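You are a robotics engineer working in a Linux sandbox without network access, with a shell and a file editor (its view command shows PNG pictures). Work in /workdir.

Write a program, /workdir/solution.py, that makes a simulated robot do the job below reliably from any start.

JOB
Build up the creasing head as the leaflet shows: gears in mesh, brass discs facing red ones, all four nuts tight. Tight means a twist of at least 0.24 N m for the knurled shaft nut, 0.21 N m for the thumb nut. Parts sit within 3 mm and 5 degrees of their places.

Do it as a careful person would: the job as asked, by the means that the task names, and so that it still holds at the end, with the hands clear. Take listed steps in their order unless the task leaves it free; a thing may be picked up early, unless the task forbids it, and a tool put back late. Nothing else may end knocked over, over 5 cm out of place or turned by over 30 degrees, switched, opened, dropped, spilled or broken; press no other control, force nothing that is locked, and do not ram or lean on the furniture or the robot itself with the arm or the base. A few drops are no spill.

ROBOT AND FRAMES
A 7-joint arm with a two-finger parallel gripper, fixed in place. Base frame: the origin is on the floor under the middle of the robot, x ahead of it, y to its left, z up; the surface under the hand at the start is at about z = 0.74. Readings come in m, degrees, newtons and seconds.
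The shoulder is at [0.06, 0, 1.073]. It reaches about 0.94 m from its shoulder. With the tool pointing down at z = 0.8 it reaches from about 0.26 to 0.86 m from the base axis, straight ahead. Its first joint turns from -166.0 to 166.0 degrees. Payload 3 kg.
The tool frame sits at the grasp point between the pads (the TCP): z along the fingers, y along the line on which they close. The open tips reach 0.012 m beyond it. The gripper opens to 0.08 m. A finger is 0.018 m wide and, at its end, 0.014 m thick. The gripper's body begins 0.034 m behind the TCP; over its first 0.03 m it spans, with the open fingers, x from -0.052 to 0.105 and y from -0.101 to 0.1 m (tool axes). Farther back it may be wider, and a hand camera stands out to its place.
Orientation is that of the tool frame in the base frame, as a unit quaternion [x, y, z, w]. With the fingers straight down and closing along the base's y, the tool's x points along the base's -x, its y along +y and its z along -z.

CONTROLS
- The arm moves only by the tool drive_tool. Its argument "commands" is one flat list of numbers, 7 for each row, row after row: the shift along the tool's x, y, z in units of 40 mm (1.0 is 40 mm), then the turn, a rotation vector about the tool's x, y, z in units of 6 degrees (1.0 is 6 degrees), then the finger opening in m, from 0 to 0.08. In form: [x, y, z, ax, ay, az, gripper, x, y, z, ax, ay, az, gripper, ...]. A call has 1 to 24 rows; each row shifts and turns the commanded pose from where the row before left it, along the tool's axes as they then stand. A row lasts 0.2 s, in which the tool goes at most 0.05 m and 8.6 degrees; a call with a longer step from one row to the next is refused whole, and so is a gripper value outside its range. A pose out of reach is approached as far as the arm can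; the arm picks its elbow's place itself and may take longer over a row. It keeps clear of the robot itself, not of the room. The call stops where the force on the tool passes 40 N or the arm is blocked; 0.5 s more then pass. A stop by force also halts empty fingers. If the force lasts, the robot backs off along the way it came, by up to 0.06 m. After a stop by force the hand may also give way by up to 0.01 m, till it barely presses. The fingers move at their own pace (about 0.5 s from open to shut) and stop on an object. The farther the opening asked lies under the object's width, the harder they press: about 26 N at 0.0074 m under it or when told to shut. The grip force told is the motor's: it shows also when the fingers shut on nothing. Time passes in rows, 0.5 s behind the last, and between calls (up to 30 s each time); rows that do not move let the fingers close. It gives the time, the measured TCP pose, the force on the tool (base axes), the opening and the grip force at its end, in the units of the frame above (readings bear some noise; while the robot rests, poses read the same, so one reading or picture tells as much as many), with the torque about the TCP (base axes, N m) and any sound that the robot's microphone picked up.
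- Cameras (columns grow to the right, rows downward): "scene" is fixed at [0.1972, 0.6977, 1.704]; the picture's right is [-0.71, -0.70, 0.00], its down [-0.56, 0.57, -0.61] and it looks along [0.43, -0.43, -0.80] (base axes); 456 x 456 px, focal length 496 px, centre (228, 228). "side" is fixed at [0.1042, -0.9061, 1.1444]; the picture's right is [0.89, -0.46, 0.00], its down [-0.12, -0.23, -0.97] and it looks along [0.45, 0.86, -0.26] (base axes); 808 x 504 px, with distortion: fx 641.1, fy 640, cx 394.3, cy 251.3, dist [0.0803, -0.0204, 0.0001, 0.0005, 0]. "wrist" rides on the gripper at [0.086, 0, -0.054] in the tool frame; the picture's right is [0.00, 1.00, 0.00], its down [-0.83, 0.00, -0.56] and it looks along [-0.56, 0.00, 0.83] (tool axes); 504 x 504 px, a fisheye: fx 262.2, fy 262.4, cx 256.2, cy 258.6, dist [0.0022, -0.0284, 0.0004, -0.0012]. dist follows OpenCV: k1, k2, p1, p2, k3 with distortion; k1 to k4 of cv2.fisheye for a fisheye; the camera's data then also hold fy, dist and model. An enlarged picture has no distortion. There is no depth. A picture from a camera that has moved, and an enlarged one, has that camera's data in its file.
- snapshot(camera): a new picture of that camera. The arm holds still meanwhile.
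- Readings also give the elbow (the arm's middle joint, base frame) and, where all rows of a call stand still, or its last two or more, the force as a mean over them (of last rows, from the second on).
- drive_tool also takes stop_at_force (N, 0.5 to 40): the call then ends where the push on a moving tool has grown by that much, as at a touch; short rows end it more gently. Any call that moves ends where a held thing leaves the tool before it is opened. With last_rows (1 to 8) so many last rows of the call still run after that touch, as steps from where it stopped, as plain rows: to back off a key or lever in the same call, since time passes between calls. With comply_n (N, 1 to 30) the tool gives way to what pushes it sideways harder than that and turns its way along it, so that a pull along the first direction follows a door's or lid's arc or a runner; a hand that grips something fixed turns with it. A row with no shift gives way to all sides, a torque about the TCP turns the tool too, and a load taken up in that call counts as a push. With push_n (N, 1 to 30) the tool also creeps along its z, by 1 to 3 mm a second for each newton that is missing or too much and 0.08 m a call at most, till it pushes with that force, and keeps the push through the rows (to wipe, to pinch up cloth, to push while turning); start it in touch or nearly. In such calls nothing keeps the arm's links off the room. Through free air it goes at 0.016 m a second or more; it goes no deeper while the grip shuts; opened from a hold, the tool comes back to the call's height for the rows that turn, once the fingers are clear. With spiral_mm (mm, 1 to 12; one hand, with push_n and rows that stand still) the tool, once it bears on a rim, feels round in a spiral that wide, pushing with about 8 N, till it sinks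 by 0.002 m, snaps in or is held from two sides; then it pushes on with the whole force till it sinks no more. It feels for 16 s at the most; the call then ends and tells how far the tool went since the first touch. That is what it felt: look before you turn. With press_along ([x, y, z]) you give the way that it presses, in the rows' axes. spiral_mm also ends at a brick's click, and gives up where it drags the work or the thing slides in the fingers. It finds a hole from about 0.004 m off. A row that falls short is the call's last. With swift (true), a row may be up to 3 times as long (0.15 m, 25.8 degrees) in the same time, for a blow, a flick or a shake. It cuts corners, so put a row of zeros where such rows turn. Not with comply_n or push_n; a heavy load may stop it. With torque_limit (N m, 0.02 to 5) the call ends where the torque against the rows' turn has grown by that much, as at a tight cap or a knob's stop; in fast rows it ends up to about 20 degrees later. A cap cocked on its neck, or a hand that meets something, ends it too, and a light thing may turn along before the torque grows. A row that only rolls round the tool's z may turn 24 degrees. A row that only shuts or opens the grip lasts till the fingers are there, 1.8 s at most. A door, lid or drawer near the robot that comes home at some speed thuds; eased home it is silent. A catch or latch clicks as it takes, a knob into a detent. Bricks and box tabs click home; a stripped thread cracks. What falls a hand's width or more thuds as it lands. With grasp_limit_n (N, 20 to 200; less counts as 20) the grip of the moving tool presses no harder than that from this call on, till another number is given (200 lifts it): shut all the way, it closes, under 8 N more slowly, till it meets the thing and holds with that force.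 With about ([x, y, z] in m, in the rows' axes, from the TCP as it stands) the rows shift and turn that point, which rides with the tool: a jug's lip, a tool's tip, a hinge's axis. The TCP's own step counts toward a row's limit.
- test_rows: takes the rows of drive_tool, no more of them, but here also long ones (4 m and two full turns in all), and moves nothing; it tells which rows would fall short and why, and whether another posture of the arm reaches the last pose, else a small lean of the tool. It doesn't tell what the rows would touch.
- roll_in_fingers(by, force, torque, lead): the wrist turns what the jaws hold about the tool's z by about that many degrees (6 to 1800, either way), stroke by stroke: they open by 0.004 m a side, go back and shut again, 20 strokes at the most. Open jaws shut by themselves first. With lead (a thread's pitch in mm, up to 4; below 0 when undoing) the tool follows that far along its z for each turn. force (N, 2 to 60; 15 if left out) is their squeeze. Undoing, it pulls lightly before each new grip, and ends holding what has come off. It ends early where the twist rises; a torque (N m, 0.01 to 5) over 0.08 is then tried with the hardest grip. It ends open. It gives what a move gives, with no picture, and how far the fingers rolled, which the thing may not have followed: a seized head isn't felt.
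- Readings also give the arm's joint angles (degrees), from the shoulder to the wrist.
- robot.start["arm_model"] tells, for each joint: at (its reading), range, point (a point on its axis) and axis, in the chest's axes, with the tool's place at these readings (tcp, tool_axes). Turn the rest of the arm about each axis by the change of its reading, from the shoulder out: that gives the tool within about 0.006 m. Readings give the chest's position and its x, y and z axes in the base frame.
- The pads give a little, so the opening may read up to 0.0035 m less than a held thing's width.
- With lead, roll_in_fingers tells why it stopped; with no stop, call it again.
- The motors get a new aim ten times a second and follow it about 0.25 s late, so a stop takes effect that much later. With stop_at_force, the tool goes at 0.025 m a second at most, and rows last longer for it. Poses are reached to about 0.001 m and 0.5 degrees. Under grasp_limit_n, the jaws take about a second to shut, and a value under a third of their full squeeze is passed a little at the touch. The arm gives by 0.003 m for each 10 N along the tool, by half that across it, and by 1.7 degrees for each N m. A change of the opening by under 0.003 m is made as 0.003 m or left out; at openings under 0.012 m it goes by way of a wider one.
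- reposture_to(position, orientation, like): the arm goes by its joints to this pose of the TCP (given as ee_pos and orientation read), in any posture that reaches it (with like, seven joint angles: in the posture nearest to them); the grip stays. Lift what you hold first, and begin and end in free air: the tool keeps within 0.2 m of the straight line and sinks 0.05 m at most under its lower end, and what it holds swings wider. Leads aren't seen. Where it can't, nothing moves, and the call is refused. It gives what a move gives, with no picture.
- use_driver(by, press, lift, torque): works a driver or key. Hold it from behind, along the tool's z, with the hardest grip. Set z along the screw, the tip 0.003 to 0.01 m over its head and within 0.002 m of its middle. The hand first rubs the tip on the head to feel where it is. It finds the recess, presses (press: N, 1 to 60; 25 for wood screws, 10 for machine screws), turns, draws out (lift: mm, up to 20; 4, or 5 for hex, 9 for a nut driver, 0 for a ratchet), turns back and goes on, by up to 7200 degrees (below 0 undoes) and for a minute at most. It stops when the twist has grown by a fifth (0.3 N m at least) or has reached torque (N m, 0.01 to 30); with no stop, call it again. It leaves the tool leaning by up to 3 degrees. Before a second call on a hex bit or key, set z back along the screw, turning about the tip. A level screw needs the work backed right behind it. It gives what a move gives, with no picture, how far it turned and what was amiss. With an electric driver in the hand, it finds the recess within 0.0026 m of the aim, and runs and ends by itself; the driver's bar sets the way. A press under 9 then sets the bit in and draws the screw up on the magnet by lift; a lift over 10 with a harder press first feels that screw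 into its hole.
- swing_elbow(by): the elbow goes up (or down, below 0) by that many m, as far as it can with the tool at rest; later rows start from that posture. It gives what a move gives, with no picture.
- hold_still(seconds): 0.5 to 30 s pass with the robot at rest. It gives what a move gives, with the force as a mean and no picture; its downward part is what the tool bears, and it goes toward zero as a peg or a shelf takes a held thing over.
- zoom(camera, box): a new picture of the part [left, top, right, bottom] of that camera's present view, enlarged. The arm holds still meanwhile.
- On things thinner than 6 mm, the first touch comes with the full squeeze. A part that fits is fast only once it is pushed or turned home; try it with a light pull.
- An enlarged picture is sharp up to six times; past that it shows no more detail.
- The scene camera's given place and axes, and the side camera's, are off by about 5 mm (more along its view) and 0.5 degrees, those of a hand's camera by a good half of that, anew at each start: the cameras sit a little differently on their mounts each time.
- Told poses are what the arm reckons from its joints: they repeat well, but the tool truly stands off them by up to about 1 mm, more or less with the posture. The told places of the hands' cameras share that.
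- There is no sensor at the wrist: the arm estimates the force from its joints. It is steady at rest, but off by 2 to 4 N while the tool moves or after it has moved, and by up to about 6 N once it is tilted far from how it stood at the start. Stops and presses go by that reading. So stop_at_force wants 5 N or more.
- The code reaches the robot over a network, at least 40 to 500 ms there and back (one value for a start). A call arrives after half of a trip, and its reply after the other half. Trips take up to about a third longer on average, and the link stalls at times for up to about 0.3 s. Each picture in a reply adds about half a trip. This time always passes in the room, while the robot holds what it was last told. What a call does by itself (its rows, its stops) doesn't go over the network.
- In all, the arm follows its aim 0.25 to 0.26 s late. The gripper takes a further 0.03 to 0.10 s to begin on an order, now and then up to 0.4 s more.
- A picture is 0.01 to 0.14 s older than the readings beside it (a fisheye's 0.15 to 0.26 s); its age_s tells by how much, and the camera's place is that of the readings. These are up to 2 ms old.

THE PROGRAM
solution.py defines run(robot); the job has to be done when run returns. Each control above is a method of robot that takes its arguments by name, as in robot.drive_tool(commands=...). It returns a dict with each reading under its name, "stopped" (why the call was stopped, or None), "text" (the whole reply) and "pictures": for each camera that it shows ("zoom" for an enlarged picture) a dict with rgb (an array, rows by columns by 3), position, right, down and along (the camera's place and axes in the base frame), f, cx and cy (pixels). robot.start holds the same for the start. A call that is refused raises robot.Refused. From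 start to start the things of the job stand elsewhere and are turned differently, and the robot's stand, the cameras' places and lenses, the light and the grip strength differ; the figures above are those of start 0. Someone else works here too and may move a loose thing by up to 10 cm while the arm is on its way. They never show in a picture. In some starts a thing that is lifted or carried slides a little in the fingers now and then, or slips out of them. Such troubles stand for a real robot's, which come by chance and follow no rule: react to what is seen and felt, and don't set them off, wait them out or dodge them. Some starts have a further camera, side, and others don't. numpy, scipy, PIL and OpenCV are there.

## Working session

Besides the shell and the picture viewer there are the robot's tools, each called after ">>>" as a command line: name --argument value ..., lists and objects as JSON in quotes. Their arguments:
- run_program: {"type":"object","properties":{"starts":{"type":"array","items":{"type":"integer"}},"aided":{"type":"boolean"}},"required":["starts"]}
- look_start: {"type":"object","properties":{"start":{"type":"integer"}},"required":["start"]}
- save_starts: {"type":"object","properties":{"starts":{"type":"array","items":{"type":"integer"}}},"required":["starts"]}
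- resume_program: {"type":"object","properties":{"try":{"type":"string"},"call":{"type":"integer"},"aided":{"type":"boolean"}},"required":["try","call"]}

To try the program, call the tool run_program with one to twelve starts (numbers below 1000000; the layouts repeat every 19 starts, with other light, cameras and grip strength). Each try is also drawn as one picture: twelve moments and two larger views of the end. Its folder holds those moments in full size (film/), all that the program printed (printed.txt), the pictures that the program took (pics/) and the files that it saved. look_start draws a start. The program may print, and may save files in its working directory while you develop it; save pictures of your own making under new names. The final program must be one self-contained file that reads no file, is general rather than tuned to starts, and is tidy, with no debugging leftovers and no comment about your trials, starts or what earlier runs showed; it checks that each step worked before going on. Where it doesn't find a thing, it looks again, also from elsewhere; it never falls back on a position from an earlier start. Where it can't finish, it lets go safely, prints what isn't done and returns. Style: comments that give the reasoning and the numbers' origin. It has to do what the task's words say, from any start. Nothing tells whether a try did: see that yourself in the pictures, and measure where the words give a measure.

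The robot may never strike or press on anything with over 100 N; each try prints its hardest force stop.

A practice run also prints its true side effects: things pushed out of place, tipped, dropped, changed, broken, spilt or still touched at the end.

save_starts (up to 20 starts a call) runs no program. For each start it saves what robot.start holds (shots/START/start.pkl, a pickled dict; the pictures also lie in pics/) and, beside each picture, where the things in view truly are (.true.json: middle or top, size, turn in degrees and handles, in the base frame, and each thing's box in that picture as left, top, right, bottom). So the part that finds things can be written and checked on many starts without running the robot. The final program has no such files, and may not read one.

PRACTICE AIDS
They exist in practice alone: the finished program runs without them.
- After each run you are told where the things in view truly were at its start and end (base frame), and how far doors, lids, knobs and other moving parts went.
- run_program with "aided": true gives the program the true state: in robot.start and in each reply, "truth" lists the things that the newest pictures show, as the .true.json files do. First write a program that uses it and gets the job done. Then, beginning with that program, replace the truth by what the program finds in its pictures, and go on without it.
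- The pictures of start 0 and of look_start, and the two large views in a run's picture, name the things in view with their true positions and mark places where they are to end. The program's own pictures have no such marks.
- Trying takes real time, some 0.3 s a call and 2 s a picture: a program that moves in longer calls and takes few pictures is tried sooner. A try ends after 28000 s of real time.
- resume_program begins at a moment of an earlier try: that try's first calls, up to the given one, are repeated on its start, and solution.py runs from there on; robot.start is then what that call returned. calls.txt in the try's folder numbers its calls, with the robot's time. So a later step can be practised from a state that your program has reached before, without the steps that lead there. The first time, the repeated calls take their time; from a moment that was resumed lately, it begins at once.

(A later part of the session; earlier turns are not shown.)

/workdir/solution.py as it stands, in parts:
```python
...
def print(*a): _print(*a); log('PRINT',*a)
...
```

```bash
cd /workdir; cat src/[a-i]_*.py > solution.py; python3 -m py_compile solution.py && echo ok; awk 'length>120' solution.py | wc -l; python3 -c "import solution; print(solution.run)"; python3 -m pyflakes solution.py 2>&1 | head; sed -n 1,700p solution.py
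```

```text
ok
0
<function run at 0x7f449e1f6480>
python3.13: No module named pyflakes
"""Builds up the creasing head.

The hand camera finds the base and the loose parts, and is calibrated on the base's edges. Each part
is located again from close by, taken with a grasp that has been checked against a model of arm and
table, measured in the fingers, and put on in the leaflet's order:

    two gears, two blue spacers, a red and a brass disc, two yellow spacers, a red and a brass disc,
    two green spacers, a red and a brass disc, two shaft nuts, the bridge bar, two thumb nuts.

The red discs go on the shaft by the red label, the brass ones on that by the yellow label. A step
counts as done once the part is seen at its seat; a nut also has to be felt tight.
Lengths are in metres and angles in degrees, unless said otherwise.
"""
import time
from contextlib import suppress
from copy import copy
from dataclasses import dataclass, replace
from itertools import islice, product, takewhile

import cv2
import numpy as np
from scipy.ndimage import gaussian_filter1d
from scipy.optimize import least_squares
from scipy.spatial.transform import Rotation

MM = 0.001
UP = np.array([0.0, 0.0, 1.0])


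def distance(a, b):
    return np.linalg.norm(a - b)


def unit(v):
    return v / np.maximum(np.linalg.norm(v, axis=-1, keepdims=True), 1e-12)


def cross(a, b):
    """Many times quicker than numpy's for one pair of vectors."""
    return np.array([a[1] * b[2] - a[2] * b[1], a[2] * b[0] - a[0] * b[2], a[0] * b[1] - a[1] * b[0]])


def turn(axis, degrees):
    return Rotation.from_euler(axis, degrees, degrees=True).as_matrix()


def wrap(degrees, period=360.0):
    return (degrees + period / 2) % period - period / 2


class View:
    """A picture with its camera. `mount` corrects the told pose: a shift and a
    rotation vector, both in the camera's own axes."""

    def __init__(self, picture, mount=None):
        self.rgb = np.asarray(picture["rgb"], np.float32)
        self.focal = np.array([picture["f"], picture.get("fy", picture["f"])], float)
        # Pixel k spans k..k+1 in the told figures, but OpenCV puts its middle at k.
        self.centre = np.array([picture["cx"], picture["cy"]], float) - 0.5
        self.model = picture.get("model")
        self.dist = np.asarray(picture.get("dist", np.zeros(5)), float)
        told = np.array([picture["right"], picture["down"], picture["along"]], float)
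        self.told_axes = Rotation.from_matrix(told).as_matrix()
        self.told_eye = np.array(picture["position"], float)
        self.set_mount(np.zeros(6) if mount is None else mount)

    def set_mount(self, mount):
        self.eye = self.told_eye + mount[:3] @ self.told_axes
        self.axes = Rotation.from_rotvec(mount[3:]).as_matrix() @ self.told_axes

    def project(self, points):
        """Pixels of points in the base frame; far outside for what the lens can't see."""
        q = (np.asarray(points, float) - self.eye) @ self.axes.T
        k = self.dist
        if self.model == "fisheye":
            off = np.maximum(np.hypot(q[..., 0], q[..., 1]), 1e-9)
            angle = np.arctan2(off, q[..., 2])
            a2 = angle ** 2
            gain = angle * (1 + a2 * (k[0] + a2 * (k[1] + a2 * (k[2] + a2 * k[3])))) / off
            seen = angle < 1.08
        else:
            gain = 1 / np.maximum(q[..., 2], 1e-6)
            r2 = np.minimum((q[..., 0] ** 2 + q[..., 1] ** 2) * gain ** 2, 9.0)
            seen = r2 < (2.0 if self.model else 9.0)
            gain = gain * (1 + r2 * (k[0] + r2 * k[1]))
        return np.where(seen[..., None], q[..., :2] * gain[..., None] * self.focal + self.centre, -1e4)

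    def holds(self, pixels, margin=1.0):
        size = np.array(self.rgb.shape[1::-1]) - 1
        return np.all((pixels >= margin) & (pixels <= size - margin), axis=-1)

    def sample(self, pixels):
        grid = np.asarray(pixels, np.float32)
        grid = grid[None] if grid.ndim == 2 else grid
        colours = cv2.remap(self.rgb, grid, None, cv2.INTER_LINEAR, borderMode=cv2.BORDER_REPLICATE)
        return colours.reshape(np.shape(pixels)[:-1] + (3,))

    def colours(self, points):
        """The colours at points in the base frame, and which of them are in the picture."""
        pixels = self.project(points)
        return self.sample(pixels), self.holds(pixels)


def tint(rgb):
    """Log red/green, log blue/green and log brightness: light and colour cast only shift these."""
    log = np.log(np.maximum(rgb, 0) + 6.0)
    return np.stack([log[..., 0] - log[..., 1], log[..., 2] - log[..., 1], log.mean(-1)], -1)


# ---------------------------------------------------------------- fitting outlines
# An outline is a list of (points, tangents, outward, key): sample points on an edge, the
# edge's direction, the way out of the body, and the RGB direction in which the colour
# should change on the way out (None: any change counts).

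BRIGHTER = np.ones(3) / np.sqrt(3)
LESS_RED = np.array([-0.9, 0.3, 0.3])


def segment(start, end, outward, key=None, count=8):
    start, end = np.asarray(start, float), np.asarray(end, float)
    points = start + np.linspace(0.12, 0.88, count)[:, None] * (end - start)
    return points, np.tile(unit(end - start), (count, 1)), np.tile(outward, (count, 1)), key


def arc(middle, radius, angles, key=None, axes=np.eye(3)):
    """Part of a circle round the z of `axes`; a negative radius is the rim of a hole."""
    cos, sin = np.cos(angles)[:, None], np.sin(angles)[:, None]
    radial = cos * axes[:, 0] + sin * axes[:, 1]
    return middle + abs(radius) * radial, cos * axes[:, 1] - sin * axes[:, 0], np.sign(radius) * radial, key


def flanks(foot, radius, low, high, eye, key=None, count=12):
    """The two lines where an upright cylinder ends as seen from `eye`."""
    towards = (eye - foot) * [1, 1, 0]
    sine = min(radius / np.linalg.norm(towards), 0.95)
    towards = unit(towards)
    lines = []
    for side in (-1, 1):
        out = sine * towards + side * np.sqrt(1 - sine ** 2) * np.cross(UP, towards)
        lines.append(segment(foot + radius * out + low * UP, foot + radius * out + high * UP, out, key, count))
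    return lines


def in_picture(view, outline):
    """Each sample's pixel, the outward normal there, and its colour key."""
    points, tangents, outward = (np.concatenate([edge[k] for edge in outline]) for k in range(3))
    keys = np.concatenate([np.broadcast_to(np.zeros(3) if edge[3] is None else edge[3], edge[0].shape)
                           for edge in outline])
    pixels = view.project(points)
    along = unit(view.project(points + 1e-4 * tangents) - pixels)
    normals = np.stack([along[:, 1], -along[:, 0]], 1)
    normals *= np.sign(np.sum(normals * (view.project(points + 1e-4 * outward) - pixels), 1))[:, None]
    return pixels, normals, keys


def edge_profiles(view, pixels, normals, keys, reach):
    """How sharply the colour changes at each offset (px) along each normal."""
    offsets = np.arange(-np.ceil(reach) - 1, np.ceil(reach) + 1.25, 0.5)
    line = pixels[:, None] + offsets[:, None] * normals[:, None]
    across = np.stack([-normals[:, 1], normals[:, 0]], 1)[:, None]
    rgb = sum(view.sample(line + shift * across) for shift in (-1, 0, 1)) / 3
    slope = gaussian_filter1d(rgb, 2.0, axis=1, order=1, mode="nearest")
    keyed = np.einsum("nok,nk->no", slope, keys)
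    return offsets, np.where(keys.any(1)[:, None], np.maximum(keyed, 0), np.linalg.norm(slope, axis=2))


def find_edges(view, outline, reach):
    """The pixels of the picture's edges nearest the outline, their normals and weights."""
    pixels, normals, keys = in_picture(view, outline)
    offsets, strength = edge_profiles(view, pixels, normals, keys, reach)
    inner = strength[:, 1:-1]
    peaks = (inner > strength[:, :-2]) & (inner >= strength[:, 2:])
    best = np.argmax(inner * peaks * np.exp(-(offsets[1:-1] / reach) ** 2), 1)
    row = np.arange(len(best))
    left, top, right = (strength[row, best + k] for k in range(3))
    offset = offsets[best + 1] + 0.25 * (left - right) / np.minimum(left - 2 * top + right, -1e-6)
    # The grain makes slopes of about 0.5 grey levels a step; from 3 on an edge counts fully.
    weight = np.clip((top - 0.5) / 2.5, 0, 1) * peaks[row, best] * view.holds(pixels, 3)
    return pixels + np.clip(offset, -reach, reach)[:, None] * normals, normals, weight


def edge_scores(view, points, normals, blur):
    """For each row of points, how well the picture has edges there that run the right way.
    Faint edges count nearly as much as strong ones."""
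    blur = max(blur, 1.0)
    smooth, pixels = cv2.GaussianBlur(view.rgb, (0, 0), blur), np.float32(view.project(points))
    dx, dy = (cv2.remap(cv2.Sobel(smooth, -1, *order, scale=blur / 8), pixels, None, cv2.INTER_LINEAR)
              for order in ((1, 0), (0, 1)))
    x, y = np.float32(normals.T[..., None])
    across, along = np.linalg.norm(dx * x + dy * y, axis=-1), np.linalg.norm(dy * x - dx * y, axis=-1)
    return np.mean((across - along) / (across + along + 8), 1)


def fit_outlines(model, guess, spread, reaches):
    """Moves the parameters till the outlines of model(parameters), a list of (view, outline),
    lie on the pictures' edges. `spread` is how far each may be expected off its guess.
    Gives the parameters and, for each view, which samples found their edge."""
    guess, spread = np.asarray(guess, float), np.asarray(spread, float)
    scaled = np.zeros(len(guess))

    def misses(values):
        return np.concatenate([
            np.sum((view.project(np.concatenate([edge[0] for edge in outline])) - target) * normals, 1)
            for (view, outline), (target, normals, _) in zip(model(guess + spread * values), found)])

    for reach in reaches:
        found = [find_edges(view, outline, reach) for view, outline in model(guess + spread * scaled)]
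        trust = np.concatenate([weight for _, _, weight in found])
        miss = misses(scaled)
        slopes = np.stack([(misses(scaled + 1e-3 * row) - miss) / 1e-3 for row in np.eye(len(guess))], 1)
        slopes[trust == 0] = 0
        step = np.zeros(len(guess))
        for _ in range(8):
            # Edges of other things are outliers: their weight falls off with the miss.
            weight = trust / (1 + ((miss + slopes @ step) / (0.3 * reach)) ** 2) ** 2
            normal = (slopes.T * weight) @ slopes + np.eye(len(guess))
            step = np.linalg.solve(normal, -(slopes.T * weight) @ miss - scaled)
        scaled += step
    hits = (np.abs(misses(scaled)) < 0.6 * reaches[-1]) & (trust > 0.2)
    return guess + spread * scaled, np.split(hits, np.cumsum([len(f[2]) for f in found])[:-1])


# ---------------------------------------------------------------- the robot's body
def facing(yaw, tilt=0.0):
    """Tool axes with the fingers down. At yaw 0 the hand's camera is on the robot's side; the
    tilt turns about the closing line, so the pads stay upright, and lifts the camera."""
    return turn("z", yaw) @ np.diag([-1.0, 1.0, -1.0]) @ turn("y", tilt)


# Boxes (x from, x to, y from, y to, z from, z to, radius of the edges along z) in mm, measured
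# in pictures of the arm. HAND is in the tool's axes. WRIST and FOREARM have their origin where
# joints 5 and 6 cross, z along joint 6, and x towards the tool's axis or along the forearm.
HAND = MM * np.array([
    (-21, 21, -101, 101, -55, -34, 0), (-27, 27, -102, 102, -80, -55, 0),
    (-32, 32, -103, 103, -106, -80, 0), (-52, -25, -16, 16, -82, -38, 0),
    (72, 107, -14, 14, -83, -46, 0), (20, 90, -5, 5, -98, -64, 0),
    (-44, 44, -44, 44, -290, -105, 44), (-34, 34, -88, 0, -148, -105, 12),
    (-14, 14, 0, 104, -127, -100, 0)])
WRIST = MM * np.array([(-50, 100, -50, 50, -45, 45, 50), (10, 60, 0, 57, -44, 44, 0)])
FOREARM = MM * np.array([(-50, 50, -50, 50, 40, 90, 50), (-47, 47, -47, 47, 90, 131, 47),
                         (-230, 0, -40, 40, 45, 128, 0), (-400, -150, -56, 56, -56, 90, 0)])
FINGER = MM * np.array([(-9, 9, 0, 14, -6, 12, 0), (-10, 10, 0, 20, -16, -6, 0),
                        (-11, 11, 4, 27, -34, -16, 0)])
OPEN = 0.08
FINGERTIP = OPEN / 2 + 7 * MM   # from the TCP to the middle of an open finger's end
TIP_LENGTH = 13.3 * MM     # shut fingers touch the table with the TCP this far above it
TIP_GAP = 2.5 * MM         # kept over the table: poses are reached to 1 mm, and told to 1 mm more
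# The links' lengths in robot.start["arm_model"].
UPPER_ARM, LOWER_ARM, ELBOW_OFFSET, WRIST_OFFSET, TOOL_LENGTH = 0.316, 0.384, 0.0825, 0.088, 0.207
LONGEST_REACH = 0.714      # shoulder to wrist; at 0.719 the arm is straight and loses its elbow


def posture(shoulder, place, axes, swivel):
    """The frames of wrist and forearm, or None if out of reach. The swivel is how many degrees
    the elbow stands off its highest place, round the line from shoulder to wrist."""
    upper, lower = np.hypot(UPPER_ARM, ELBOW_OFFSET), np.hypot(LOWER_ARM, ELBOW_OFFSET)
    z = axes[:, 2]
    hub = place - TOOL_LENGTH * z
    forearm = unit(hub - shoulder)
    ahead = unit(forearm * [1, 1, 0])
    for _ in range(6):
        # Joint 7 stands on the far side of the wrist, also where the forearm hangs straight down.
        out = forearm - (forearm @ z) * z
        out = unit(np.sign(out @ ahead) * out + 0.02 * (ahead - (ahead @ z) * z))
        wrist = hub - WRIST_OFFSET * out
        reach = np.linalg.norm(wrist - shoulder)
        line = (wrist - shoulder) / reach
        dip = np.arccos(min((lower ** 2 + reach ** 2 - upper ** 2) / (2 * lower * reach), 1.0))
        dip += np.arctan2(ELBOW_OFFSET, LOWER_ARM)
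        up = unit(UP - line[2] * line)
        elbow = np.cos(np.radians(swivel)) * up + np.sin(np.radians(swivel)) * cross(line, up)
        forearm = np.cos(dip) * line - np.sin(dip) * elbow
    # Joint 7 cannot stand between 119 and 151 degrees; 8 more are kept free on each side.
    roll = np.degrees(np.arctan2(out @ axes[:, 1], -out @ axes[:, 0]))
    # Joint 6 bends back by 35 degrees at the most.
    if not 0.22 < reach < LONGEST_REACH or out @ ahead < 0.5 or 111 < roll < 159 or out @ forearm < -0.45:
        return None
    pin = cross(out, z)
    return [(wrist, np.stack([x, cross(pin, x), pin], 1)) for x in (out, forearm)]


def fingers(opening):
    boxes = FINGER + np.array([0, 0, 1, 1, 0, 0, 0]) * opening / 2
    mirrored = boxes.copy()
    mirrored[:, 2:4] = -boxes[:, 3:1:-1]
    return np.concatenate([boxes, mirrored])


def gap(boxes, origin, axes, points):
    """The least distance from the boxes to the points; below 0 if one is inside."""
    low, high, radius, far = boxes[:, :6:2], boxes[:, 1:6:2], boxes[:, 6], 0.03
    points = (points - origin) @ axes
    points = points[np.all((points > low.min(0) - far) & (points < high.max(0) + far), 1)]
    if not len(points):
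        return far
    over = np.abs(points[:, None] - (high + low) / 2) - (high - low) / 2
    x, y = over[..., 0] + radius, over[..., 1] + radius
    flat = np.hypot(np.maximum(x, 0), np.maximum(y, 0)) + np.minimum(np.maximum(x, y), 0) - radius
< truncated lines 303-415 >
...a's picture."""
    eye, rays = (eye - place) @ axes, (points - eye) @ axes
    back = np.maximum(-rays[..., 0], 1e-6)
    hidden = eye[2] + rays[..., 2] * (eye[0] - 23 * MM) / back < -30 * MM
    for x in np.linspace(-12, 12, 5) * MM:
        y, z = (eye[k] + rays[..., k] * (eye[0] - x) / back for k in (1, 2))
        outside = np.abs(y) - opening / 2
        hidden |= (z < 14 * MM) & (outside > -5 * MM) & (outside < np.clip(24 * MM - z, 17 * MM, 31 * MM))
    return hidden


def likeness(colour, tints):
    """0 to 1: how well the tints lie within the colour's bounds, with soft borders."""
    low, high = np.array(colour[::2], np.float32), np.array(colour[1::2], np.float32)
    inside = np.minimum(tints - low, high - tints) / np.float32([0.06, 0.06, 0.3])
    return np.clip(inside.min(-1) + 0.5, 0, 1)


def annulus(inner, outer, step):
    reach = np.arange(-np.ceil(outer / step), np.ceil(outer / step) + 1) * step
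    radius = np.hypot(*np.meshgrid(reach, reach))
    return np.clip(np.minimum(radius - inner, outer - radius) / step + 0.5, 0, 1)


class Plan:
    """A picture redrawn as seen from straight above, in tints less the table's own."""
    STEP = 2 * MM
    LEVEL = 7 * MM      # half the height of most parts: there they show in place from any side

    def __init__(self, view, middle, half, hides):
        self.view = view
        span = np.arange(-half, half, self.STEP)
        self.grid = floor_grid(middle[0] + span, middle[1] + span, middle[2] + self.LEVEL)
        rgb, seen = view.colours(self.grid)
        rays = unit(self.grid - view.eye)
        self.seen = seen & (rays @ view.axes[2] > 0.56) & (rays[..., 2] < -0.36) & ~hides(self.grid)
        self.tints = cv2.GaussianBlur(tint(rgb), (0, 0), 0.6)
        # The table fills most of the picture below the hand; its light varies from place to place.
        steep = self.seen & (rays[..., 2] < -0.7)
        self.usual = usual = np.median(self.tints[steep if steep.any() else self.seen], 0)
        table = np.float32(self.seen & self.like_table(self.tints - usual, 0.07))
        share = cv2.blur(table, (61, 61))[..., None]
        self.tints -= (cv2.blur(self.tints * table[..., None], (61, 61)) + 0.01 * usual) / (share + 0.01)
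        self.table = self.seen & self.like_table(self.tints, 0.06)

    @staticmethod
    def like_table(tints, slack):
        return np.all(np.abs(tints[..., :2]) < slack, -1) & (np.abs(tints[..., 2]) < 0.7)

    def at(self, points):
        """Which of the points are in view, and which of them are bare table."""
        cells = np.rint((points - self.grid[0, 0])[..., :2] / self.STEP).astype(int)
        inside = np.all((cells >= 0) & (cells < len(self.grid)), -1)
        cells = tuple(np.moveaxis(cells * inside[..., None], -1, 0))
        return self.seen[cells] & inside, self.table[cells] & inside

    def mean(self, values, kernel, window=np.s_[:, :]):
        """The mean over the kernel's seen cells, and their share."""
        seen, kernel = np.float32(self.seen[window]), np.float32(kernel / kernel.sum())
        share = cv2.filter2D(seen, -1, kernel, borderType=cv2.BORDER_CONSTANT)
        total = cv2.filter2D(values[window] * seen, -1, kernel, borderType=cv2.BORDER_CONSTANT)
        return total / np.maximum(share, 0.05), share

    def match(self, kind, like, cell):
        """Slides the ring's outline, drawn out as its height shows from here, round a cell.
        Gives the best score and the ring's place."""
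        slant = (self.grid[cell] - self.view.eye)[:2] / (self.view.eye[2] - self.grid[cell][2])
        foot, top = -self.LEVEL * slant, (kind.height - self.LEVEL) * slant
        size = int((kind.radius + np.linalg.norm(top)) / self.STEP) + 6
        offsets = floor_grid(*[np.arange(-size, size + 1) * self.STEP] * 2, 0.0)[..., :2]
        share = np.clip((offsets - foot) @ (top - foot) / max(np.sum((top - foot) ** 2), 1e-9), 0, 1)
        out = np.linalg.norm(offsets - foot - share[..., None] * (top - foot), axis=-1) - kind.radius
        body = (out < -2 * MM) & (np.linalg.norm(offsets - top, axis=-1) > kind.bore + 1 * MM)
        rim = (out > 2 * MM) & (out < 7 * MM)
        window = tuple(slice(max(c - size - 10, 0), c + size + 11) for c in cell)
        inner, seen = self.mean(like, body, window)
        outer, seen_rim = self.mean(self.table, rim, window)
        score = inner * outer * np.clip(seen / 0.8, 0, 1) * np.clip(seen_rim / 0.6, 0, 1)
        score = cv2.GaussianBlur(score, (0, 0), 0.8)
        score *= np.linalg.norm(self.grid[window] - self.grid[cell], axis=-1) < 20 * MM
        best = np.unravel_index(np.argmax(score), score.shape)
        return score[best], self.grid[window][best] - self.LEVEL * UP

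    def doubt(self, place, score):
        """About how far off a place found in this picture is: a pixel's span, more if it fits badly."""
        ray = place - self.view.eye
        return (ray @ ray / -ray[2] / self.view.focal[0] + 0.5 * MM) / score ** 2

    def patches(self, kind):
        """How like the kind each cell is, and the cells where a patch of about its size stands out."""
        like = likeness(kind.colour, self.tints)
        inner, share = self.mean(like, annulus(kind.bore, 0.9 * kind.radius, self.STEP))
        outer, _ = self.mean(like, annulus(kind.radius + 2 * MM, kind.radius + 8 * MM, self.STEP))
        rough = cv2.GaussianBlur((inner - outer) * np.clip(share / 0.7, 0, 1), (0, 0), 0.8)
        cells = np.argwhere((rough == cv2.dilate(rough, np.ones((15, 15)))) & (rough > 0.35))
        return like, sorted(map(tuple, cells), key=lambda cell: -rough[cell])

    def rings(self):
        """The rings in view: patches of a kind's colour and outline, with bare table round them."""
        found = []
        for kind in RINGS:
            like, cells = self.patches(kind)
            for cell in cells:
                score, place = self.match(kind, like, cell)
                if score > 0.6:
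                    found.append(Part(kind, place, self.doubt(place, score)))
        return distinct(found)

    def bars(self):
        """The bar, if all of it is in view."""
        like = np.uint8((likeness(BAR.colour, self.tints) > 0.5) & self.seen)
        count, labels, stats, _ = cv2.connectedComponentsWithStats(like)
        found = []
        for label in np.flatnonzero(stats[1:count, 4] * self.STEP ** 2 > 0.8 * BAR_HALF * 2 * BAR.radius) + 1:
            points = self.grid[labels == label]
            middle = points.mean(0)
            along, across = np.linalg.svd(points - middle, full_matrices=False)[2][:2]
            ends, sides = (np.percentile((points - middle) @ way, [0.3, 99.7]) for way in (along, across))
            if abs(np.ptp(ends) - 2 * BAR_HALF - 5 * MM) < 15 * MM and np.ptp(sides) < 55 * MM:
                place = middle + ends.mean() * along - self.LEVEL * UP
                found.append(Part(BAR, place, self.doubt(place, 0.8), np.degrees(np.arctan2(along[1], along[0]))))
        return found


def distinct(parts):
    """Of parts found at one place, the surest."""
    kept = []
    for part in sorted(parts, key=lambda part: part.doubt):
        if all(distance(part.place, other.place) > 0.7 * (part.kind.radius + other.kind.radius)
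               for other in kept):
            kept.append(part)
    return kept


def on_leaflet(along, up):
    """Points on the leaflet's face, in its own frame: an A3 sheet that leans back by 30 degrees."""
    along, up = np.broadcast_arrays(along, up)
    return np.stack([up * np.sin(LEAFLET_LEAN), along, up * np.cos(LEAFLET_LEAN)], -1).reshape(-1, 3)


def leaflet_hides(leaflet, eye, points):
    """Which points lie under the leaflet and its stand, or behind it, with 12 mm to spare.
    That holds for its foot too, where a strip of white paper could pass for a steel nut."""
    x, y, _ = np.moveaxis(leaflet.local(points), -1, 0)
    face = leaflet.axes @ turn("y", np.degrees(LEAFLET_LEAN))
    eye, rays = (eye - leaflet.origin) @ face, (points - eye) @ face
    share = -eye[0] / np.where(np.abs(rays[..., :1]) > 1e-9, rays[..., :1], 1e-9)
    _, along, up = np.moveaxis(eye + share * rays, -1, 0)
    half = LEAFLET_HALF + 12 * MM
    behind = (np.abs(along) < half) & (up < LEAFLET_HEIGHT + 12 * MM) & (np.abs(share[..., 0] - 0.5) < 0.5)
    return behind | (x > -12 * MM) & (np.abs(y) < half)


def find_leaflet(plans, base):
    """The leaflet's frame, or None: where white paper lies just inside its edges and not outside."""
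    def border(inset):
        half, low = LEAFLET_HALF - inset, np.linspace(0.02, 0.18, 7)
        return np.concatenate([on_leaflet(np.linspace(-half, half, 14), inset),
                               on_leaflet(-half, low), on_leaflet(half, low)])

    strips = np.concatenate([border(inset * MM) for inset in (4, 12, -4, -12)])
    best, score = np.array([0.2, 0.0, 0.0]), 0.0
    for span, step in (((0.12, 0.51, 24), (0.012, 0.015, 4)), ((0.012, 0.021, 4), (0.003, 0.003, 1))):
        tries = np.stack(np.meshgrid(*[np.arange(-s, s + d / 2, d) for s, d in zip(span, step)]), -1)
        tries = tries.reshape(-1, 3) + best
        points = base.at(*tries.T[:2], 0)[:, None] + strips @ turn("z", base.yaw + tries[:, 2:]).swapaxes(1, 2)
        white, count = np.zeros(points.shape[:2]), np.zeros(points.shape[:2])
        for plan in plans:
            rgb, seen = plan.view.colours(points)
            white += seen * likeness(PAPER, tint(rgb) - plan.usual)
            count += seen
        inside, outside = np.split(white / np.maximum(count, 1), 2, 1)
        scores = inside.mean(1) - outside.mean(1)
        best, score = tries[np.argmax(scores)], scores.max()
    return Frame(base.at(*best[:2], 0), base.yaw + best[2]) if score > 0.3 else None


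# ---------------------------------------------------------------- room for the hand
LEAST_ROOM = -2.5 * MM      # in the tightest spots, half of the margins may be given up
TILTS = (-26, 42)           # between these, the hand clears the table when the fingertips touch it
FRONT_STEP = 5 * MM
FRONT_X, FRONT_Y = np.arange(-0.4, -0.08, FRONT_STEP), np.arange(-0.4, 0.4, FRONT_STEP)


def column(foot, radius, low, high):
    """Points on an upright cylinder, under 6 mm apart round it and 12 mm apart along it."""
    angles = np.linspace(0, 2 * np.pi, int(radius / MM) + 4, endpoint=False)
    rim = foot + radius * np.stack([np.cos(angles), np.sin(angles), 0 * angles], 1)
    return (rim + np.arange(high, low, -12 * MM)[:, None, None] * UP).reshape(-1, 3)


def slab(frame, half, top):
    """Points on the upper edges of a block."""
    x, y = (np.linspace(-h, h, int(h / (3 * MM)) + 2) for h in half)
    return np.concatenate([frame.at(x, side * half[1], top) for side in (-1, 1)]
                          + [frame.at(side * half[0], y, top) for side in (-1, 1)])


@dataclass(frozen=True)
class Grasp:
    """How the hand stands at a part. In tight spots it may stay higher by `lift`, or stand
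    off along the closing line by `aside`, so that one finger draws the part in. A fallen ring
    is stood up by tilting the hand on by `swing`."""
    yaw: float
    tilt: float = 0.0
    opening: float = OPEN
    lift: float = 0.0
    aside: float = 0.0
    swing: float = 0.0

    @property
    def axes(self):
        return facing(self.yaw, self.tilt)

    @property
    def plain(self):
        return not (self.tilt or self.lift or self.aside or self.swing)

    def place(self, spot):
        """The TCP with the pads' ends round `spot` and their lowest corner just off the table."""
        _, y, z = self.axes.T
        height = -z[2] * TIP_LENGTH + np.hypot(*z[:2]) * 9 * MM + TIP_GAP + self.lift
        return spot - 6 * MM * z * [1, 1, 0] + self.aside * y + height * UP


def shallow_lift(kind):
    """The pads keep 6 mm of a part; the brass disc's rib lies 7 mm under its top."""
    return kind.height - TIP_GAP - (8.6 * MM if kind is BRASS else 6 * MM)


class Bench:
    """What is known of the table: the base, how far it is built up, the leaflet, the parts."""

    def __init__(self, base, shoulder):
        self.base, self.shoulder, self.swivel = base, shoulder, 0.0
        self.leaflet = None
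        self.parts = []
        self.stack = {-1: WASHER_TOP, 1: WASHER_TOP}
        self.bridged = False
        self.blocked = []       # poses at which the arm has met something unknown
        self.bare = np.zeros((len(FRONT_X), len(FRONT_Y)), bool)

    @property
    def front(self):
        """The table in front of the base; `bare` tells where it was last seen so."""
        return self.base.at(FRONT_X[:, None], FRONT_Y, 0)

    def take_in(self, plan):
        """Brings the list of parts up to date with a new picture."""
        found = plan.rings() + plan.bars()

        def outdated(old):
            for new in found:
                apart = distance(new.place, old.place)
                if old.kind is new.kind and (old.kind is BAR or apart < 1.5 * old.kind.radius):
                    return apart > 1.5 * new.doubt or new.doubt < 1.3 * old.doubt
            # A ring on its rim covers little ground, and a steel one mirrors the table.
            seen, bare = plan.at(column(old.place, 0.75 * old.kind.radius, 0, 1 * MM))
            return not old.lean and bare.sum() > 0.6 * len(seen)

        def within_bar(part):
            """The bar's end with its hole can pass for a nut."""
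            return part.kind is not BAR and any(
                np.all(np.abs(Frame(bar.place, bar.yaw).local(part.place)) < (BAR_HALF, BAR.radius, 3 * MM))
                for bar in parts if bar.kind is BAR)

        parts = [part for part in self.parts if not outdated(part)] + found
        self.parts = distinct([part for part in parts if not within_bar(part)])
        seen, bare = plan.at(self.front)
        self.bare[seen] = bare[seen]

    def built_up(self, part):
        """The bench at its fullest when that part's turn comes."""
        later = copy(self)
        later.parts, later.stack, later.bridged = [part], {-1: STACK_TOP, 1: STACK_TOP}, part.kind is THUMB_NUT
        return later

    def hides(self, eye, points, plate):
        hidden = self.base.hides(eye, points, max(self.stack.values()), plate)
        return hidden | leaflet_hides(self.leaflet, eye, points) if self.leaflet else hidden

    def free_spots(self, kind, near):
        """Where a part could be put down: in front of the base, within easy reach, with bare
        table all round it. The nearest come first. The bar is to lie along the base."""
        taken = ~self.bare
        for x, y, _ in self.base.local(self.loose_points()):
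            taken[np.abs(FRONT_X - x) < FRONT_STEP] |= np.abs(FRONT_Y - y) < FRONT_STEP
        free = cv2.distanceTransform(np.pad(np.uint8(~taken), 1), cv2.DIST_L2, 5)[1:-1, 1:-1] * FRONT_STEP
        if kind is BAR:
            free = cv2.erode(free, np.ones((1, int(2 * (BAR_HALF - BAR.radius) / FRONT_STEP))))
```

```bash
cd /workdir; cat src/i_job.py | sed -n 1,420p
```

```text
# ---------------------------------------------------------------- the job
TRAVEL = 0.24                       # the TCP's height on the way: a held part clears the studs by 40 mm
HOVER = 45 * MM                     # over a grasp: the fingers clear the tallest loose part
DEPTH = TIP_LENGTH + TIP_GAP        # from the TCP to the underside of a part taken off the table
RELEASE = SHAFT_TOP - 28 * MM       # the TCP's lowest over a shaft: the palm clears its tip by 6 mm
LAYERS = [(GEAR, GEAR), (BLUE, BLUE), (RED, BRASS), (YELLOW, YELLOW), (RED, BRASS), (GREEN, GREEN), (RED, BRASS)]


@dataclass(frozen=True)
class Thread:
    """Where a nut goes: its underside's height as it meets the upright's tip, as the thread takes
    it, and when it is home. `swing` is how far the hand may turn to either side there."""
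    nut: Kind
    y: float
    tip: float
    start: float
    seat: float
    pitch: float
    twist: float
    swing: float


ON_SHAFT = Thread(SHAFT_NUT, SHAFT_Y, SHAFT_TOP, 146 * MM, STACK_TOP, 1.75 * MM, 0.24, 50)
ON_STUD = Thread(THUMB_NUT, POST_Y, STUD_TOP, 180.5 * MM, POST_TOP + BAR.height, 1.25 * MM, 0.21, 119)


def loose(kind):
    """An opening that frees a part and still keeps the fingers off its neighbours."""
    return 2 * kind.radius + 10 * MM


def seated(seen):
    return seen.share > 0.3 and abs(seen.shift[2]) < 2.5 * MM


class Mishap(Exception):
    """Something went wrong that another attempt may mend."""


class Stuck(Exception):
    """The job cannot go on."""


class Job:
    def __init__(self, robot):
        self.arm = Arm(robot)
        self.bench = None
        self.held = None            # the kind of part in the hand,
        self.source = None          # where it lay,
        self.grasp = None           # how it was taken,
        self.upright = False        # whether it is square in the fingers
        self.width = 0.0            # and how wide it read then
        self.dropped = None         # a kind of part that has slipped out and is not yet found
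        self.left_at = None         # where a part left the fingers in the present step
        self.failures = []          # places where taking a part went wrong
        self.dragged = []           # kinds of which one has been dragged
        self.gear_turn = 0.0        # how the first gear's teeth stand
        self.underside = 0.0        # the height of the nut that is being run down

    @property
    def base(self):
        return self.bench.base

    @property
    def table(self):
        return self.base.origin[2]

    # ------------------------------------------------------------ moving
    def check(self, arrived=True):
        if self.held and self.arm.width < min(self.width / 2, 10 * MM):
            self.dropped, self.held, self.left_at = self.held, None, self.arm.place
            raise Mishap(f"the {self.dropped.name} slipped out of the fingers")
        if not arrived:
            self.bench.blocked.append((self.arm.place, self.arm.axes))
            raise Mishap("the arm's way was not free")

    def rise(self):
        climb = self.table + TRAVEL - self.arm.place[2]
        if climb > 2 * MM:
            self.check(self.arm.shift(climb * UP, step=0.04))

    def draw_in(self):
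        """Lifts a ring from near the end of the arm's reach on a slant towards the robot, if there
        is room: out there, a ring that is dropped can roll where the arm cannot follow."""
        arm, radius = self.arm, self.held.radius
        out = (arm.place - arm.shoulder) * [1, 1, 0]
        if self.held is BAR or np.linalg.norm(out) < 0.79:
            return
        ring, points = np.array([[-radius, radius, -radius, radius, -DEPTH, DEPTH, radius]]), self.bench.obstacles()
        for clear in (15 * MM, HOVER):
            places = [arm.place + clear * UP + step * (UP - unit(out)) for step in np.arange(0, 0.09, 0.02)]
            if all(self.bench.room(place, arm.axes, arm.width, points) > 0
                   and gap(ring, place, arm.axes, points) > 5 * MM for place in places):
                self.check(arm.follow([(place, arm.axes, arm.opening) for place in places]))
                return

    def travel(self, spot, yaw, tilt=0.0, opening=None, height=TRAVEL):
        """Goes straight up and then over to above the spot; by way of an inner circle if the
        leaflet is in the way or the arm too short."""
        arm, goal = self.arm, np.array([*spot[:2], self.table + height])
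        self.rise()
        # Left to drift, joints 1 and 3 wind against each other till one of them is at its end.
        # That is best put right with an empty hand.
        if max(abs(arm.swivel) / 10, abs(arm.reading["joint angles"][2]) / 45) > (2 if self.held else 1):
            arm.lift_elbow()
        self.bench.swivel = arm.swivel
        points = self.bench.obstacles()
        if any(self.bench.room(*pose, OPEN, points) < 0 for pose in arm.path(goal, yaw, tilt, 0.05)[:-1]):
            here, there = (arm.shoulder * [1, 1, 0] + turn("z", arm.bearing(place)) @ [0.5, 0, goal[2]]
                           for place in (arm.place, goal))
            self.check(arm.move(here))
            self.check(arm.move(there, yaw, tilt))
        self.check(arm.move(goal, yaw, tilt, opening))
        self.bench.swivel = arm.swivel

    def descend(self, goal, points, cramped):
        """Goes straight down to HOVER over a goal. The elbow drifts by some degrees on the way;
        where that matters, the hand goes in stages, and the elbow is set right between them."""
        arm, bench = self.arm, self.bench

        def room(place, swivel):
            bench.swivel = swivel
            return min(bench.room(place, arm.axes, arm.opening, points), 3 * MM)

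        def mind_elbow():
            if not roomy and abs(arm.swivel) > 2:
                arm.lift_elbow()

        roomy = all(room(goal, arm.swivel + drift) >= room(goal, 0.0) for drift in (-8, 8))
        mind_elbow()
        for height in np.linspace(arm.place[2], goal[2] + HOVER, 2 if roomy else 4)[1:]:
            down = (height - arm.place[2]) * UP
            self.check(roomy or room(arm.place + down, arm.swivel) > LEAST_ROOM - 2 * MM)
            self.check(arm.shift(down, 0.02, stop_at_force=8) if cramped else arm.shift(down, 0.036))
            mind_elbow()

    def lower(self, z, row=4 * MM):
        """Goes down to a height, and tells whether it got there without bearing on anything.
        A mere rub may stop it too, so it goes on slowly as long as that gains ground."""
        while True:
            before = self.arm.place[2]
            arrived = self.arm.shift((z - before) * UP, row, stop_at_force=7)
            self.check()
            if arrived or before - self.arm.place[2] < 1.5 * MM:
                return arrived
            row = 1 * MM

    # ------------------------------------------------------------ looking
    def cover(self, view, place, axes, opening, plate=True):
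        """What hides things in a picture from the hand at that pose, as a test for points."""
        return lambda points: (self.bench.hides(view.eye, points, plate)
                               | hand_hides(view.eye, points, place, axes, opening))

    def plan_of(self, view, *hand):
        middle = view.eye + 0.2 * view.axes[2]
        return Plan(view, [*middle[:2], self.table], 0.45, self.cover(view, *hand))

    def look_round(self):
        view = self.arm.look()
        self.bench.take_in(self.plan_of(view, *self.arm.hand))
        return view

    def find_base(self):
        """Spots the base in the first pictures; if not, or if that was a mistake, from further places."""
        arm, table = self.arm, 0.74     # as the task gives it; it is felt later
        pictures = [] if self.bench else arm.robot.start["pictures"].values()
        found = [spot_base(View(picture), table) for picture in pictures]
        _, base = max(found, key=lambda found: found[0], default=(0, None))
        for bearing in (0, -35, 35, -70, 70):
            if base:
                break
            arm.move(arm.shoulder * [1, 1, 0] + turn("z", bearing) @ [0.55, 0, table + 0.34], bearing, 0.0)
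            _, base = spot_base(arm.look(), table)
        if not base:
            raise Stuck("the base is nowhere to be seen")
        self.bench = Bench(base, arm.shoulder)

    def feel_table(self):
        """The table's height as the arm reckons it, from a light touch with shut fingers."""
        spots = self.bench.free_spots(THUMB_NUT, self.base.origin)
        for spot in spots[:30:10]:
            self.travel(spot, self.arm.yaw, opening=0.0)
            self.check(self.arm.shift((HOVER + DEPTH - TRAVEL) * UP))
            touch = self.table + TIP_LENGTH
            if self.lower(touch + 6.5 * MM) and not self.lower(touch - 6.5 * MM, 1 * MM):
                self.arm.rest()
                return self.arm.reading["ee_pos"][2] - TIP_LENGTH
        raise Stuck("the table could not be felt")

    def survey(self):
        """Looks at the table from three sides and at the base from above, and works out the
        camera's mount, the base's place, the leaflet's and those of the parts."""
        arm = self.arm
        self.find_base()
        shots, close = [], []
        side = np.sign(self.base.local(arm.place)[1]) or 1
        for y in (0.26 * side, 0, -0.26 * side):
            self.check(arm.move(self.base.at(-0.14, y, 0.34), self.base.yaw, 0.0))
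            shots.append((arm.look(), arm.place, arm.axes, OPEN))
        for turned in (0, -85, 90, 175):
            self.check(arm.move(self.base.at(0, 0, 0.26), arm.bearing(self.base.origin) + turned))
            shots.append((arm.look(), arm.place, arm.axes, OPEN))
            if turned == 0:
                self.bench.base = spot_base(shots[-1][0], self.table)[1] or self.base
            if turned in (0, 175):
                close.append(arm.look(self.base.at(0, np.array([-1, 1]) * PLATE_HALF[1], PLATE_TOP)))
        views = [shot[0] for shot in shots] + close
        base, mount, share = calibrate(views, self.base, arm.mount, False)
        if share < 0.4:
            raise Mishap("what was taken for the base does not look like it from close by")
        self.bench.base, arm.mount = base, mount
        self.bench.leaflet = find_leaflet([self.plan_of(*shot) for shot in shots[:3]], self.base)
        self.bench.take_in(self.plan_of(*shots[1]))
        # With the fingers always down, a lower camera and a higher table look the same.
        felt = Base([*self.base.origin[:2], self.feel_table()], self.base.yaw)
        self.bench.base, arm.mount, _ = calibrate(views, felt, arm.mount, True)
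        self.bench.parts = []
        for shot in shots:
            self.bench.take_in(self.plan_of(*shot))

    def make_out(self, view, kind, middle, axis):
        """How a ring lies that may have fallen. Only close to other things can it be propped up."""
        points, reach = self.bench.obstacles(), np.hypot(kind.radius, kind.height / 2) + 8 * MM

        def may_rest(centre, raised, leaning):
            if np.all(np.abs(self.base.local(centre))[:2] < PLATE_HALF - 4 * MM):
                return raised
            return not (raised or leaning) or np.hypot(*(points - centre).T[:2]).min() < reach

        return locate_fallen(view, kind, middle, self.table, self.cover(view, *self.arm.hand, False), may_rest, axis)

    def search(self, kind, places):
        """Looks down on the places, with the hand turned four ways, till a part of this kind turns
        up where none was known. It need not be upright, nor on the bare table."""
        arm, bench = self.arm, self.bench
        known = [part.place for part in bench.parts if part.kind is kind]
        likeliest, most = None, 0.35
        for turned, place in product((0, 175, 90, -85), places):
            out = (place - arm.shoulder) * [1, 1, 0]
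            spot = arm.shoulder + unit(out) * np.clip(np.linalg.norm(out), 0.35, 0.7)
            self.travel(spot, arm.bearing(spot) + turned, opening=OPEN, height=0.28)
            view = self.look_round()
            if any(part.kind is kind and all(distance(part.place, old) > 20 * MM for old in known)
                   for part in bench.parts):
                return True
            plan = self.plan_of(view, *arm.hand, False)
            middles = [plan.grid[cell] for cell in plan.patches(kind)[1] if kind is not BAR]
            middles = [middle for middle in middles if np.hypot(*(middle - place)[:2]) < 0.25
                       and all(distance(middle, part.place) > 25 * MM for part in bench.parts)]
            for middle in middles[:2]:
                close = arm.look(column(middle, kind.radius + 15 * MM, 0, 1 * MM))
                part, share = self.make_out(close, kind, middle, np.zeros(3))
                if share > 0.5:
                    bench.parts.append(part)
                    return True
                if share > most and not self.failed(part):
                    likeliest, most = part, share
        # A poor fit still tells the place well enough to move the part into the open.
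        bench.parts += [likeliest] if likeliest else []
        return bool(likeliest)

    def search_round_base(self, kind):
        places = ((-0.15, 0), (0, 0.2), (0, -0.2), (0.05, 0), (-0.15, 0.4), (-0.15, -0.4))
        return self.search(kind, [self.base.at(x, y, 0) for x, y in places])

    def find_dropped(self):
        if self.dropped:
            kind, self.dropped = self.dropped, None
            self.search(kind, [self.left_at])

    def inspect(self):
        """How the held part sits in the fingers, which it may have slid in."""
        arm, kind = self.arm, self.held
        view = arm.look([arm.place + 40 * MM * way for way in (*arm.axes.T[:2], *-arm.axes.T[:2])])
        shifts = [(-10, 10, 1), (0, 0, 1), (-10, 3, 1)]
        turns = [FIXED, (-24, 24, 6), (-9, 6, 3) if kind is GEAR else FIXED]
        return locate(view, kind, arm.place + DEPTH * arm.axes[:, 2], arm.axes * [-1, 1, -1], shifts, turns)

    def behold(self, kind, seat):
        """Looks for a part at its seat on the base or up to 16 mm above it: from the front, and
        if that shows it badly, from either side of the front. Gives the best sighting."""
        highest, half = 16 * MM, BAR_HALF if kind is BAR else kind.radius + 10 * MM
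        corners = [seat + self.base.axes @ [0, y, z] for y in (-half, half) for z in (0, highest + kind.height)]
        shifts = [(0, 0, 0.3), (0, 0, 0.3), (-2, highest / MM, 0.5)]
        turns = [FIXED, FIXED, ANY_TOOTH if kind is GEAR else FIXED]
        sightings = []
        for yaw in self.base.yaw + np.array([0, 20, -20]):
            self.travel(seat - turn("z", yaw) @ [0.09, 0, 0], yaw, opening=OPEN,
                        height=max(TRAVEL, seat[2] - self.table + 0.11))
            sightings.append(locate(self.arm.look(corners), kind, seat, turn("z", self.base.yaw + 90), shifts, turns))
            if sightings[-1].share > SURE:
                break
        return max(sightings, key=lambda seen: seen.share)

    def look_for_lost(self, kind, seat):
        """If a part left the fingers over its seat in an earlier attempt: where it sits, or None."""
        if not self.held and self.left_at is not None and np.hypot(*(self.left_at - seat)[:2]) < 30 * MM:
            seen = self.behold(kind, seat)
            if seen.share > SURE:
                self.dropped = None
                return seen
        return None

    # ------------------------------------------------------------ taking parts off the table
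    def choose(self, kind):
        """A part of this kind: one that has fallen on the base or another part, as it may be in
        the way; else the nearest that can be taken upright; else the one with most room."""
        self.find_dropped()
        if not (any(part.kind is kind for part in self.bench.parts) or self.search_round_base(kind)):
            raise Stuck(f"no {kind.name} is to be found")

        def rank(part):
            return self.failed(part), not self.fallen(part), distance(part.place, self.arm.place) + 20 * part.doubt

        self.bench.swivel = 0.0
        options = []
        for part in sorted((part for part in self.bench.parts if part.kind is kind), key=rank):
            grasp, room = self.bench.grasp(part)
            options.append((part, grasp, room))
            if grasp and (grasp.plain or self.fallen(part)):
                return options[-1]
        return max(options, key=lambda option: option[2] - self.failed(option[0]))

    def failed(self, part):
        return sum(distance(part.place, place) < 20 * MM for place in self.failures)

    def fallen(self, part):
        return part.lean > 0 or part.place[2] > self.table + 2 * MM

    def hover(self, part, grasp, room):
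        """Brings the hand over the part, and looks where and how it now lies."""
        arm, bench, kind, goal = self.arm, self.bench, part.kind, grasp.place(part.place)
        self.travel(goal, grasp.yaw, grasp.tilt, grasp.opening)
        self.descend(goal, bench.obstacles(without=part), room < 3 * MM)
        view = self.look_round()
        self.failures.append(part.place)
        near = [other for other in bench.parts if other.kind is kind and distance(other.place, part.place) < 20 * MM]
        rough = near[0] if near and not self.fallen(part) else part
        bench.parts = [other for other in bench.parts if other not in near]
        reach = np.clip(round(max(2 * rough.doubt, distance(rough.place, part.place)) / MM), 6, 18)
        seen = locate(view, kind, np.array([*rough.place[:2], self.table]), turn("z", rough.yaw),
                      [(-reach, reach, 1), (-reach, reach, 1), (0, 0, 0.2)],
                      [FIXED, FIXED, {GEAR: (-9, 6, 3), BAR: (-3, 3, 1)}.get(kind, FIXED)], self.cover(view, *arm.hand))
        part = Part(kind, np.array([*seen.place[:2], self.table]), 0.7 * MM, rough.yaw + seen.turns[2])
        share = seen.share
        # Seen from the side, steel mirrors the table; so a part is only gone if its outline is too.
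        if share < 0.55 and not near:
            raise Mishap(f"the {kind.name} is no longer where it was seen")
        if share < 0.55 and kind is not BAR:
            middle = rough.place + rough.height / 2 * UP
            other, better = self.make_out(view, kind, middle, rough.axis * self.fallen(rough))
            if better > max(share + 0.1, 0.5):
                part, share = other, better
            elif self.fallen(rough):
                part, share = rough, SURE       # it has been made out before, from a better side
        if share < SURE:
            raise Mishap(f"the {kind.name} cannot be made out from close by")
        self.failures.pop()
        bench.parts.append(part)
        return part

    def take(self, part, grasp, room):
        """Takes a part up. The way to do so is planned anew till the look from close by bears it out."""
        arm, bench = self.arm, self.bench
        for _ in range(4):
            planned, part = part, self.hover(part, grasp, room)
            turned = wrap(part.yaw - planned.yaw, 180) if part.kind is BAR or part.lean else 0.0
            grasp = replace(grasp, yaw=grasp.yaw + turned)
            goal, bench.swivel = grasp.place(part.place), arm.swivel
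            if (abs(part.lean - planned.lean) < 8 and abs(turned) < 15
                    and bench.room(goal, grasp.axes, grasp.opening, bench.obstacles()) > min(room, 1 * MM) - 1.5 * MM):
                break
            grasp, room = bench.grasp(part)
            if not grasp:
                raise Mishap(f"there is no room for the hand at the {part.kind.name}")
        else:
            raise Mishap(f"the hand finds no way to the {part.kind.name}")
        self.check(arm.move(goal + HOVER * UP, grasp.yaw, grasp.tilt))
        self.lower(goal[2])
        if arm.place[2] < goal[2] + 2.5 * MM:
            arm.grip(0.0)
            # The pads give by up to 3.5 mm.
            if -4 * MM < arm.width - 2 * part.kind.radius < 2 * MM or part.lean and arm.width > 8 * MM:
                bench.parts.remove(part)
                self.held, self.source, self.grasp, self.width = part.kind, part.place, grasp, arm.width
                self.upright = grasp.plain and not self.fallen(part)
                return self.draw_in()
            arm.grip(grasp.opening)
        self.failures.append(part.place)
        if self.fallen(part):
            bench.parts.remove(part)
            self.dropped, self.left_at = part.kind, part.place
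        raise Mishap(f"the fingers did not get round the {part.kind.name}")

    def set_down(self, suits=lambda spot: True):
        """Puts the held part on a free spot in front of the base that suits, or else back where it lay."""
        arm, bench, kind = self.arm, self.bench, self.held
        tilt = np.clip(self.grasp.tilt + self.grasp.swing, *TILTS)
        for spot in islice(filter(suits, bench.free_spots(kind, arm.place)[::4]), 50):
            yaws = bench.yaws(spot, self.base.yaw + 90, 180) if kind is BAR else bench.yaws(spot, arm.yaw, 15)
            ways = [Grasp(yaw, tilt, loose(kind), self.grasp.lift) for yaw in yaws]
            way, room = bench.roomiest([ways], spot)
            if room > 3 * MM:
                break
        else:
            spot, way = self.source, self.grasp
        goal = way.place(spot)
        self.travel(goal, way.yaw, way.tilt)
        self.check(arm.shift((goal[2] + HOVER - arm.place[2]) * UP, 0.036))
        if self.lower(goal[2] + 12 * MM):
            self.lower(goal[2] - 1 * MM, 1.5 * MM)
        if arm.place[2] > goal[2] + 13 * MM:
            bench.bare[np.linalg.norm(bench.front - spot, axis=-1) < 40 * MM] = False
            raise Mishap("something lies where the part was to be put down")
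        self.held = None
        arm.grip(way.opening)
        bench.parts.append(Part(kind, spot, 8 * MM, way.yaw))
```

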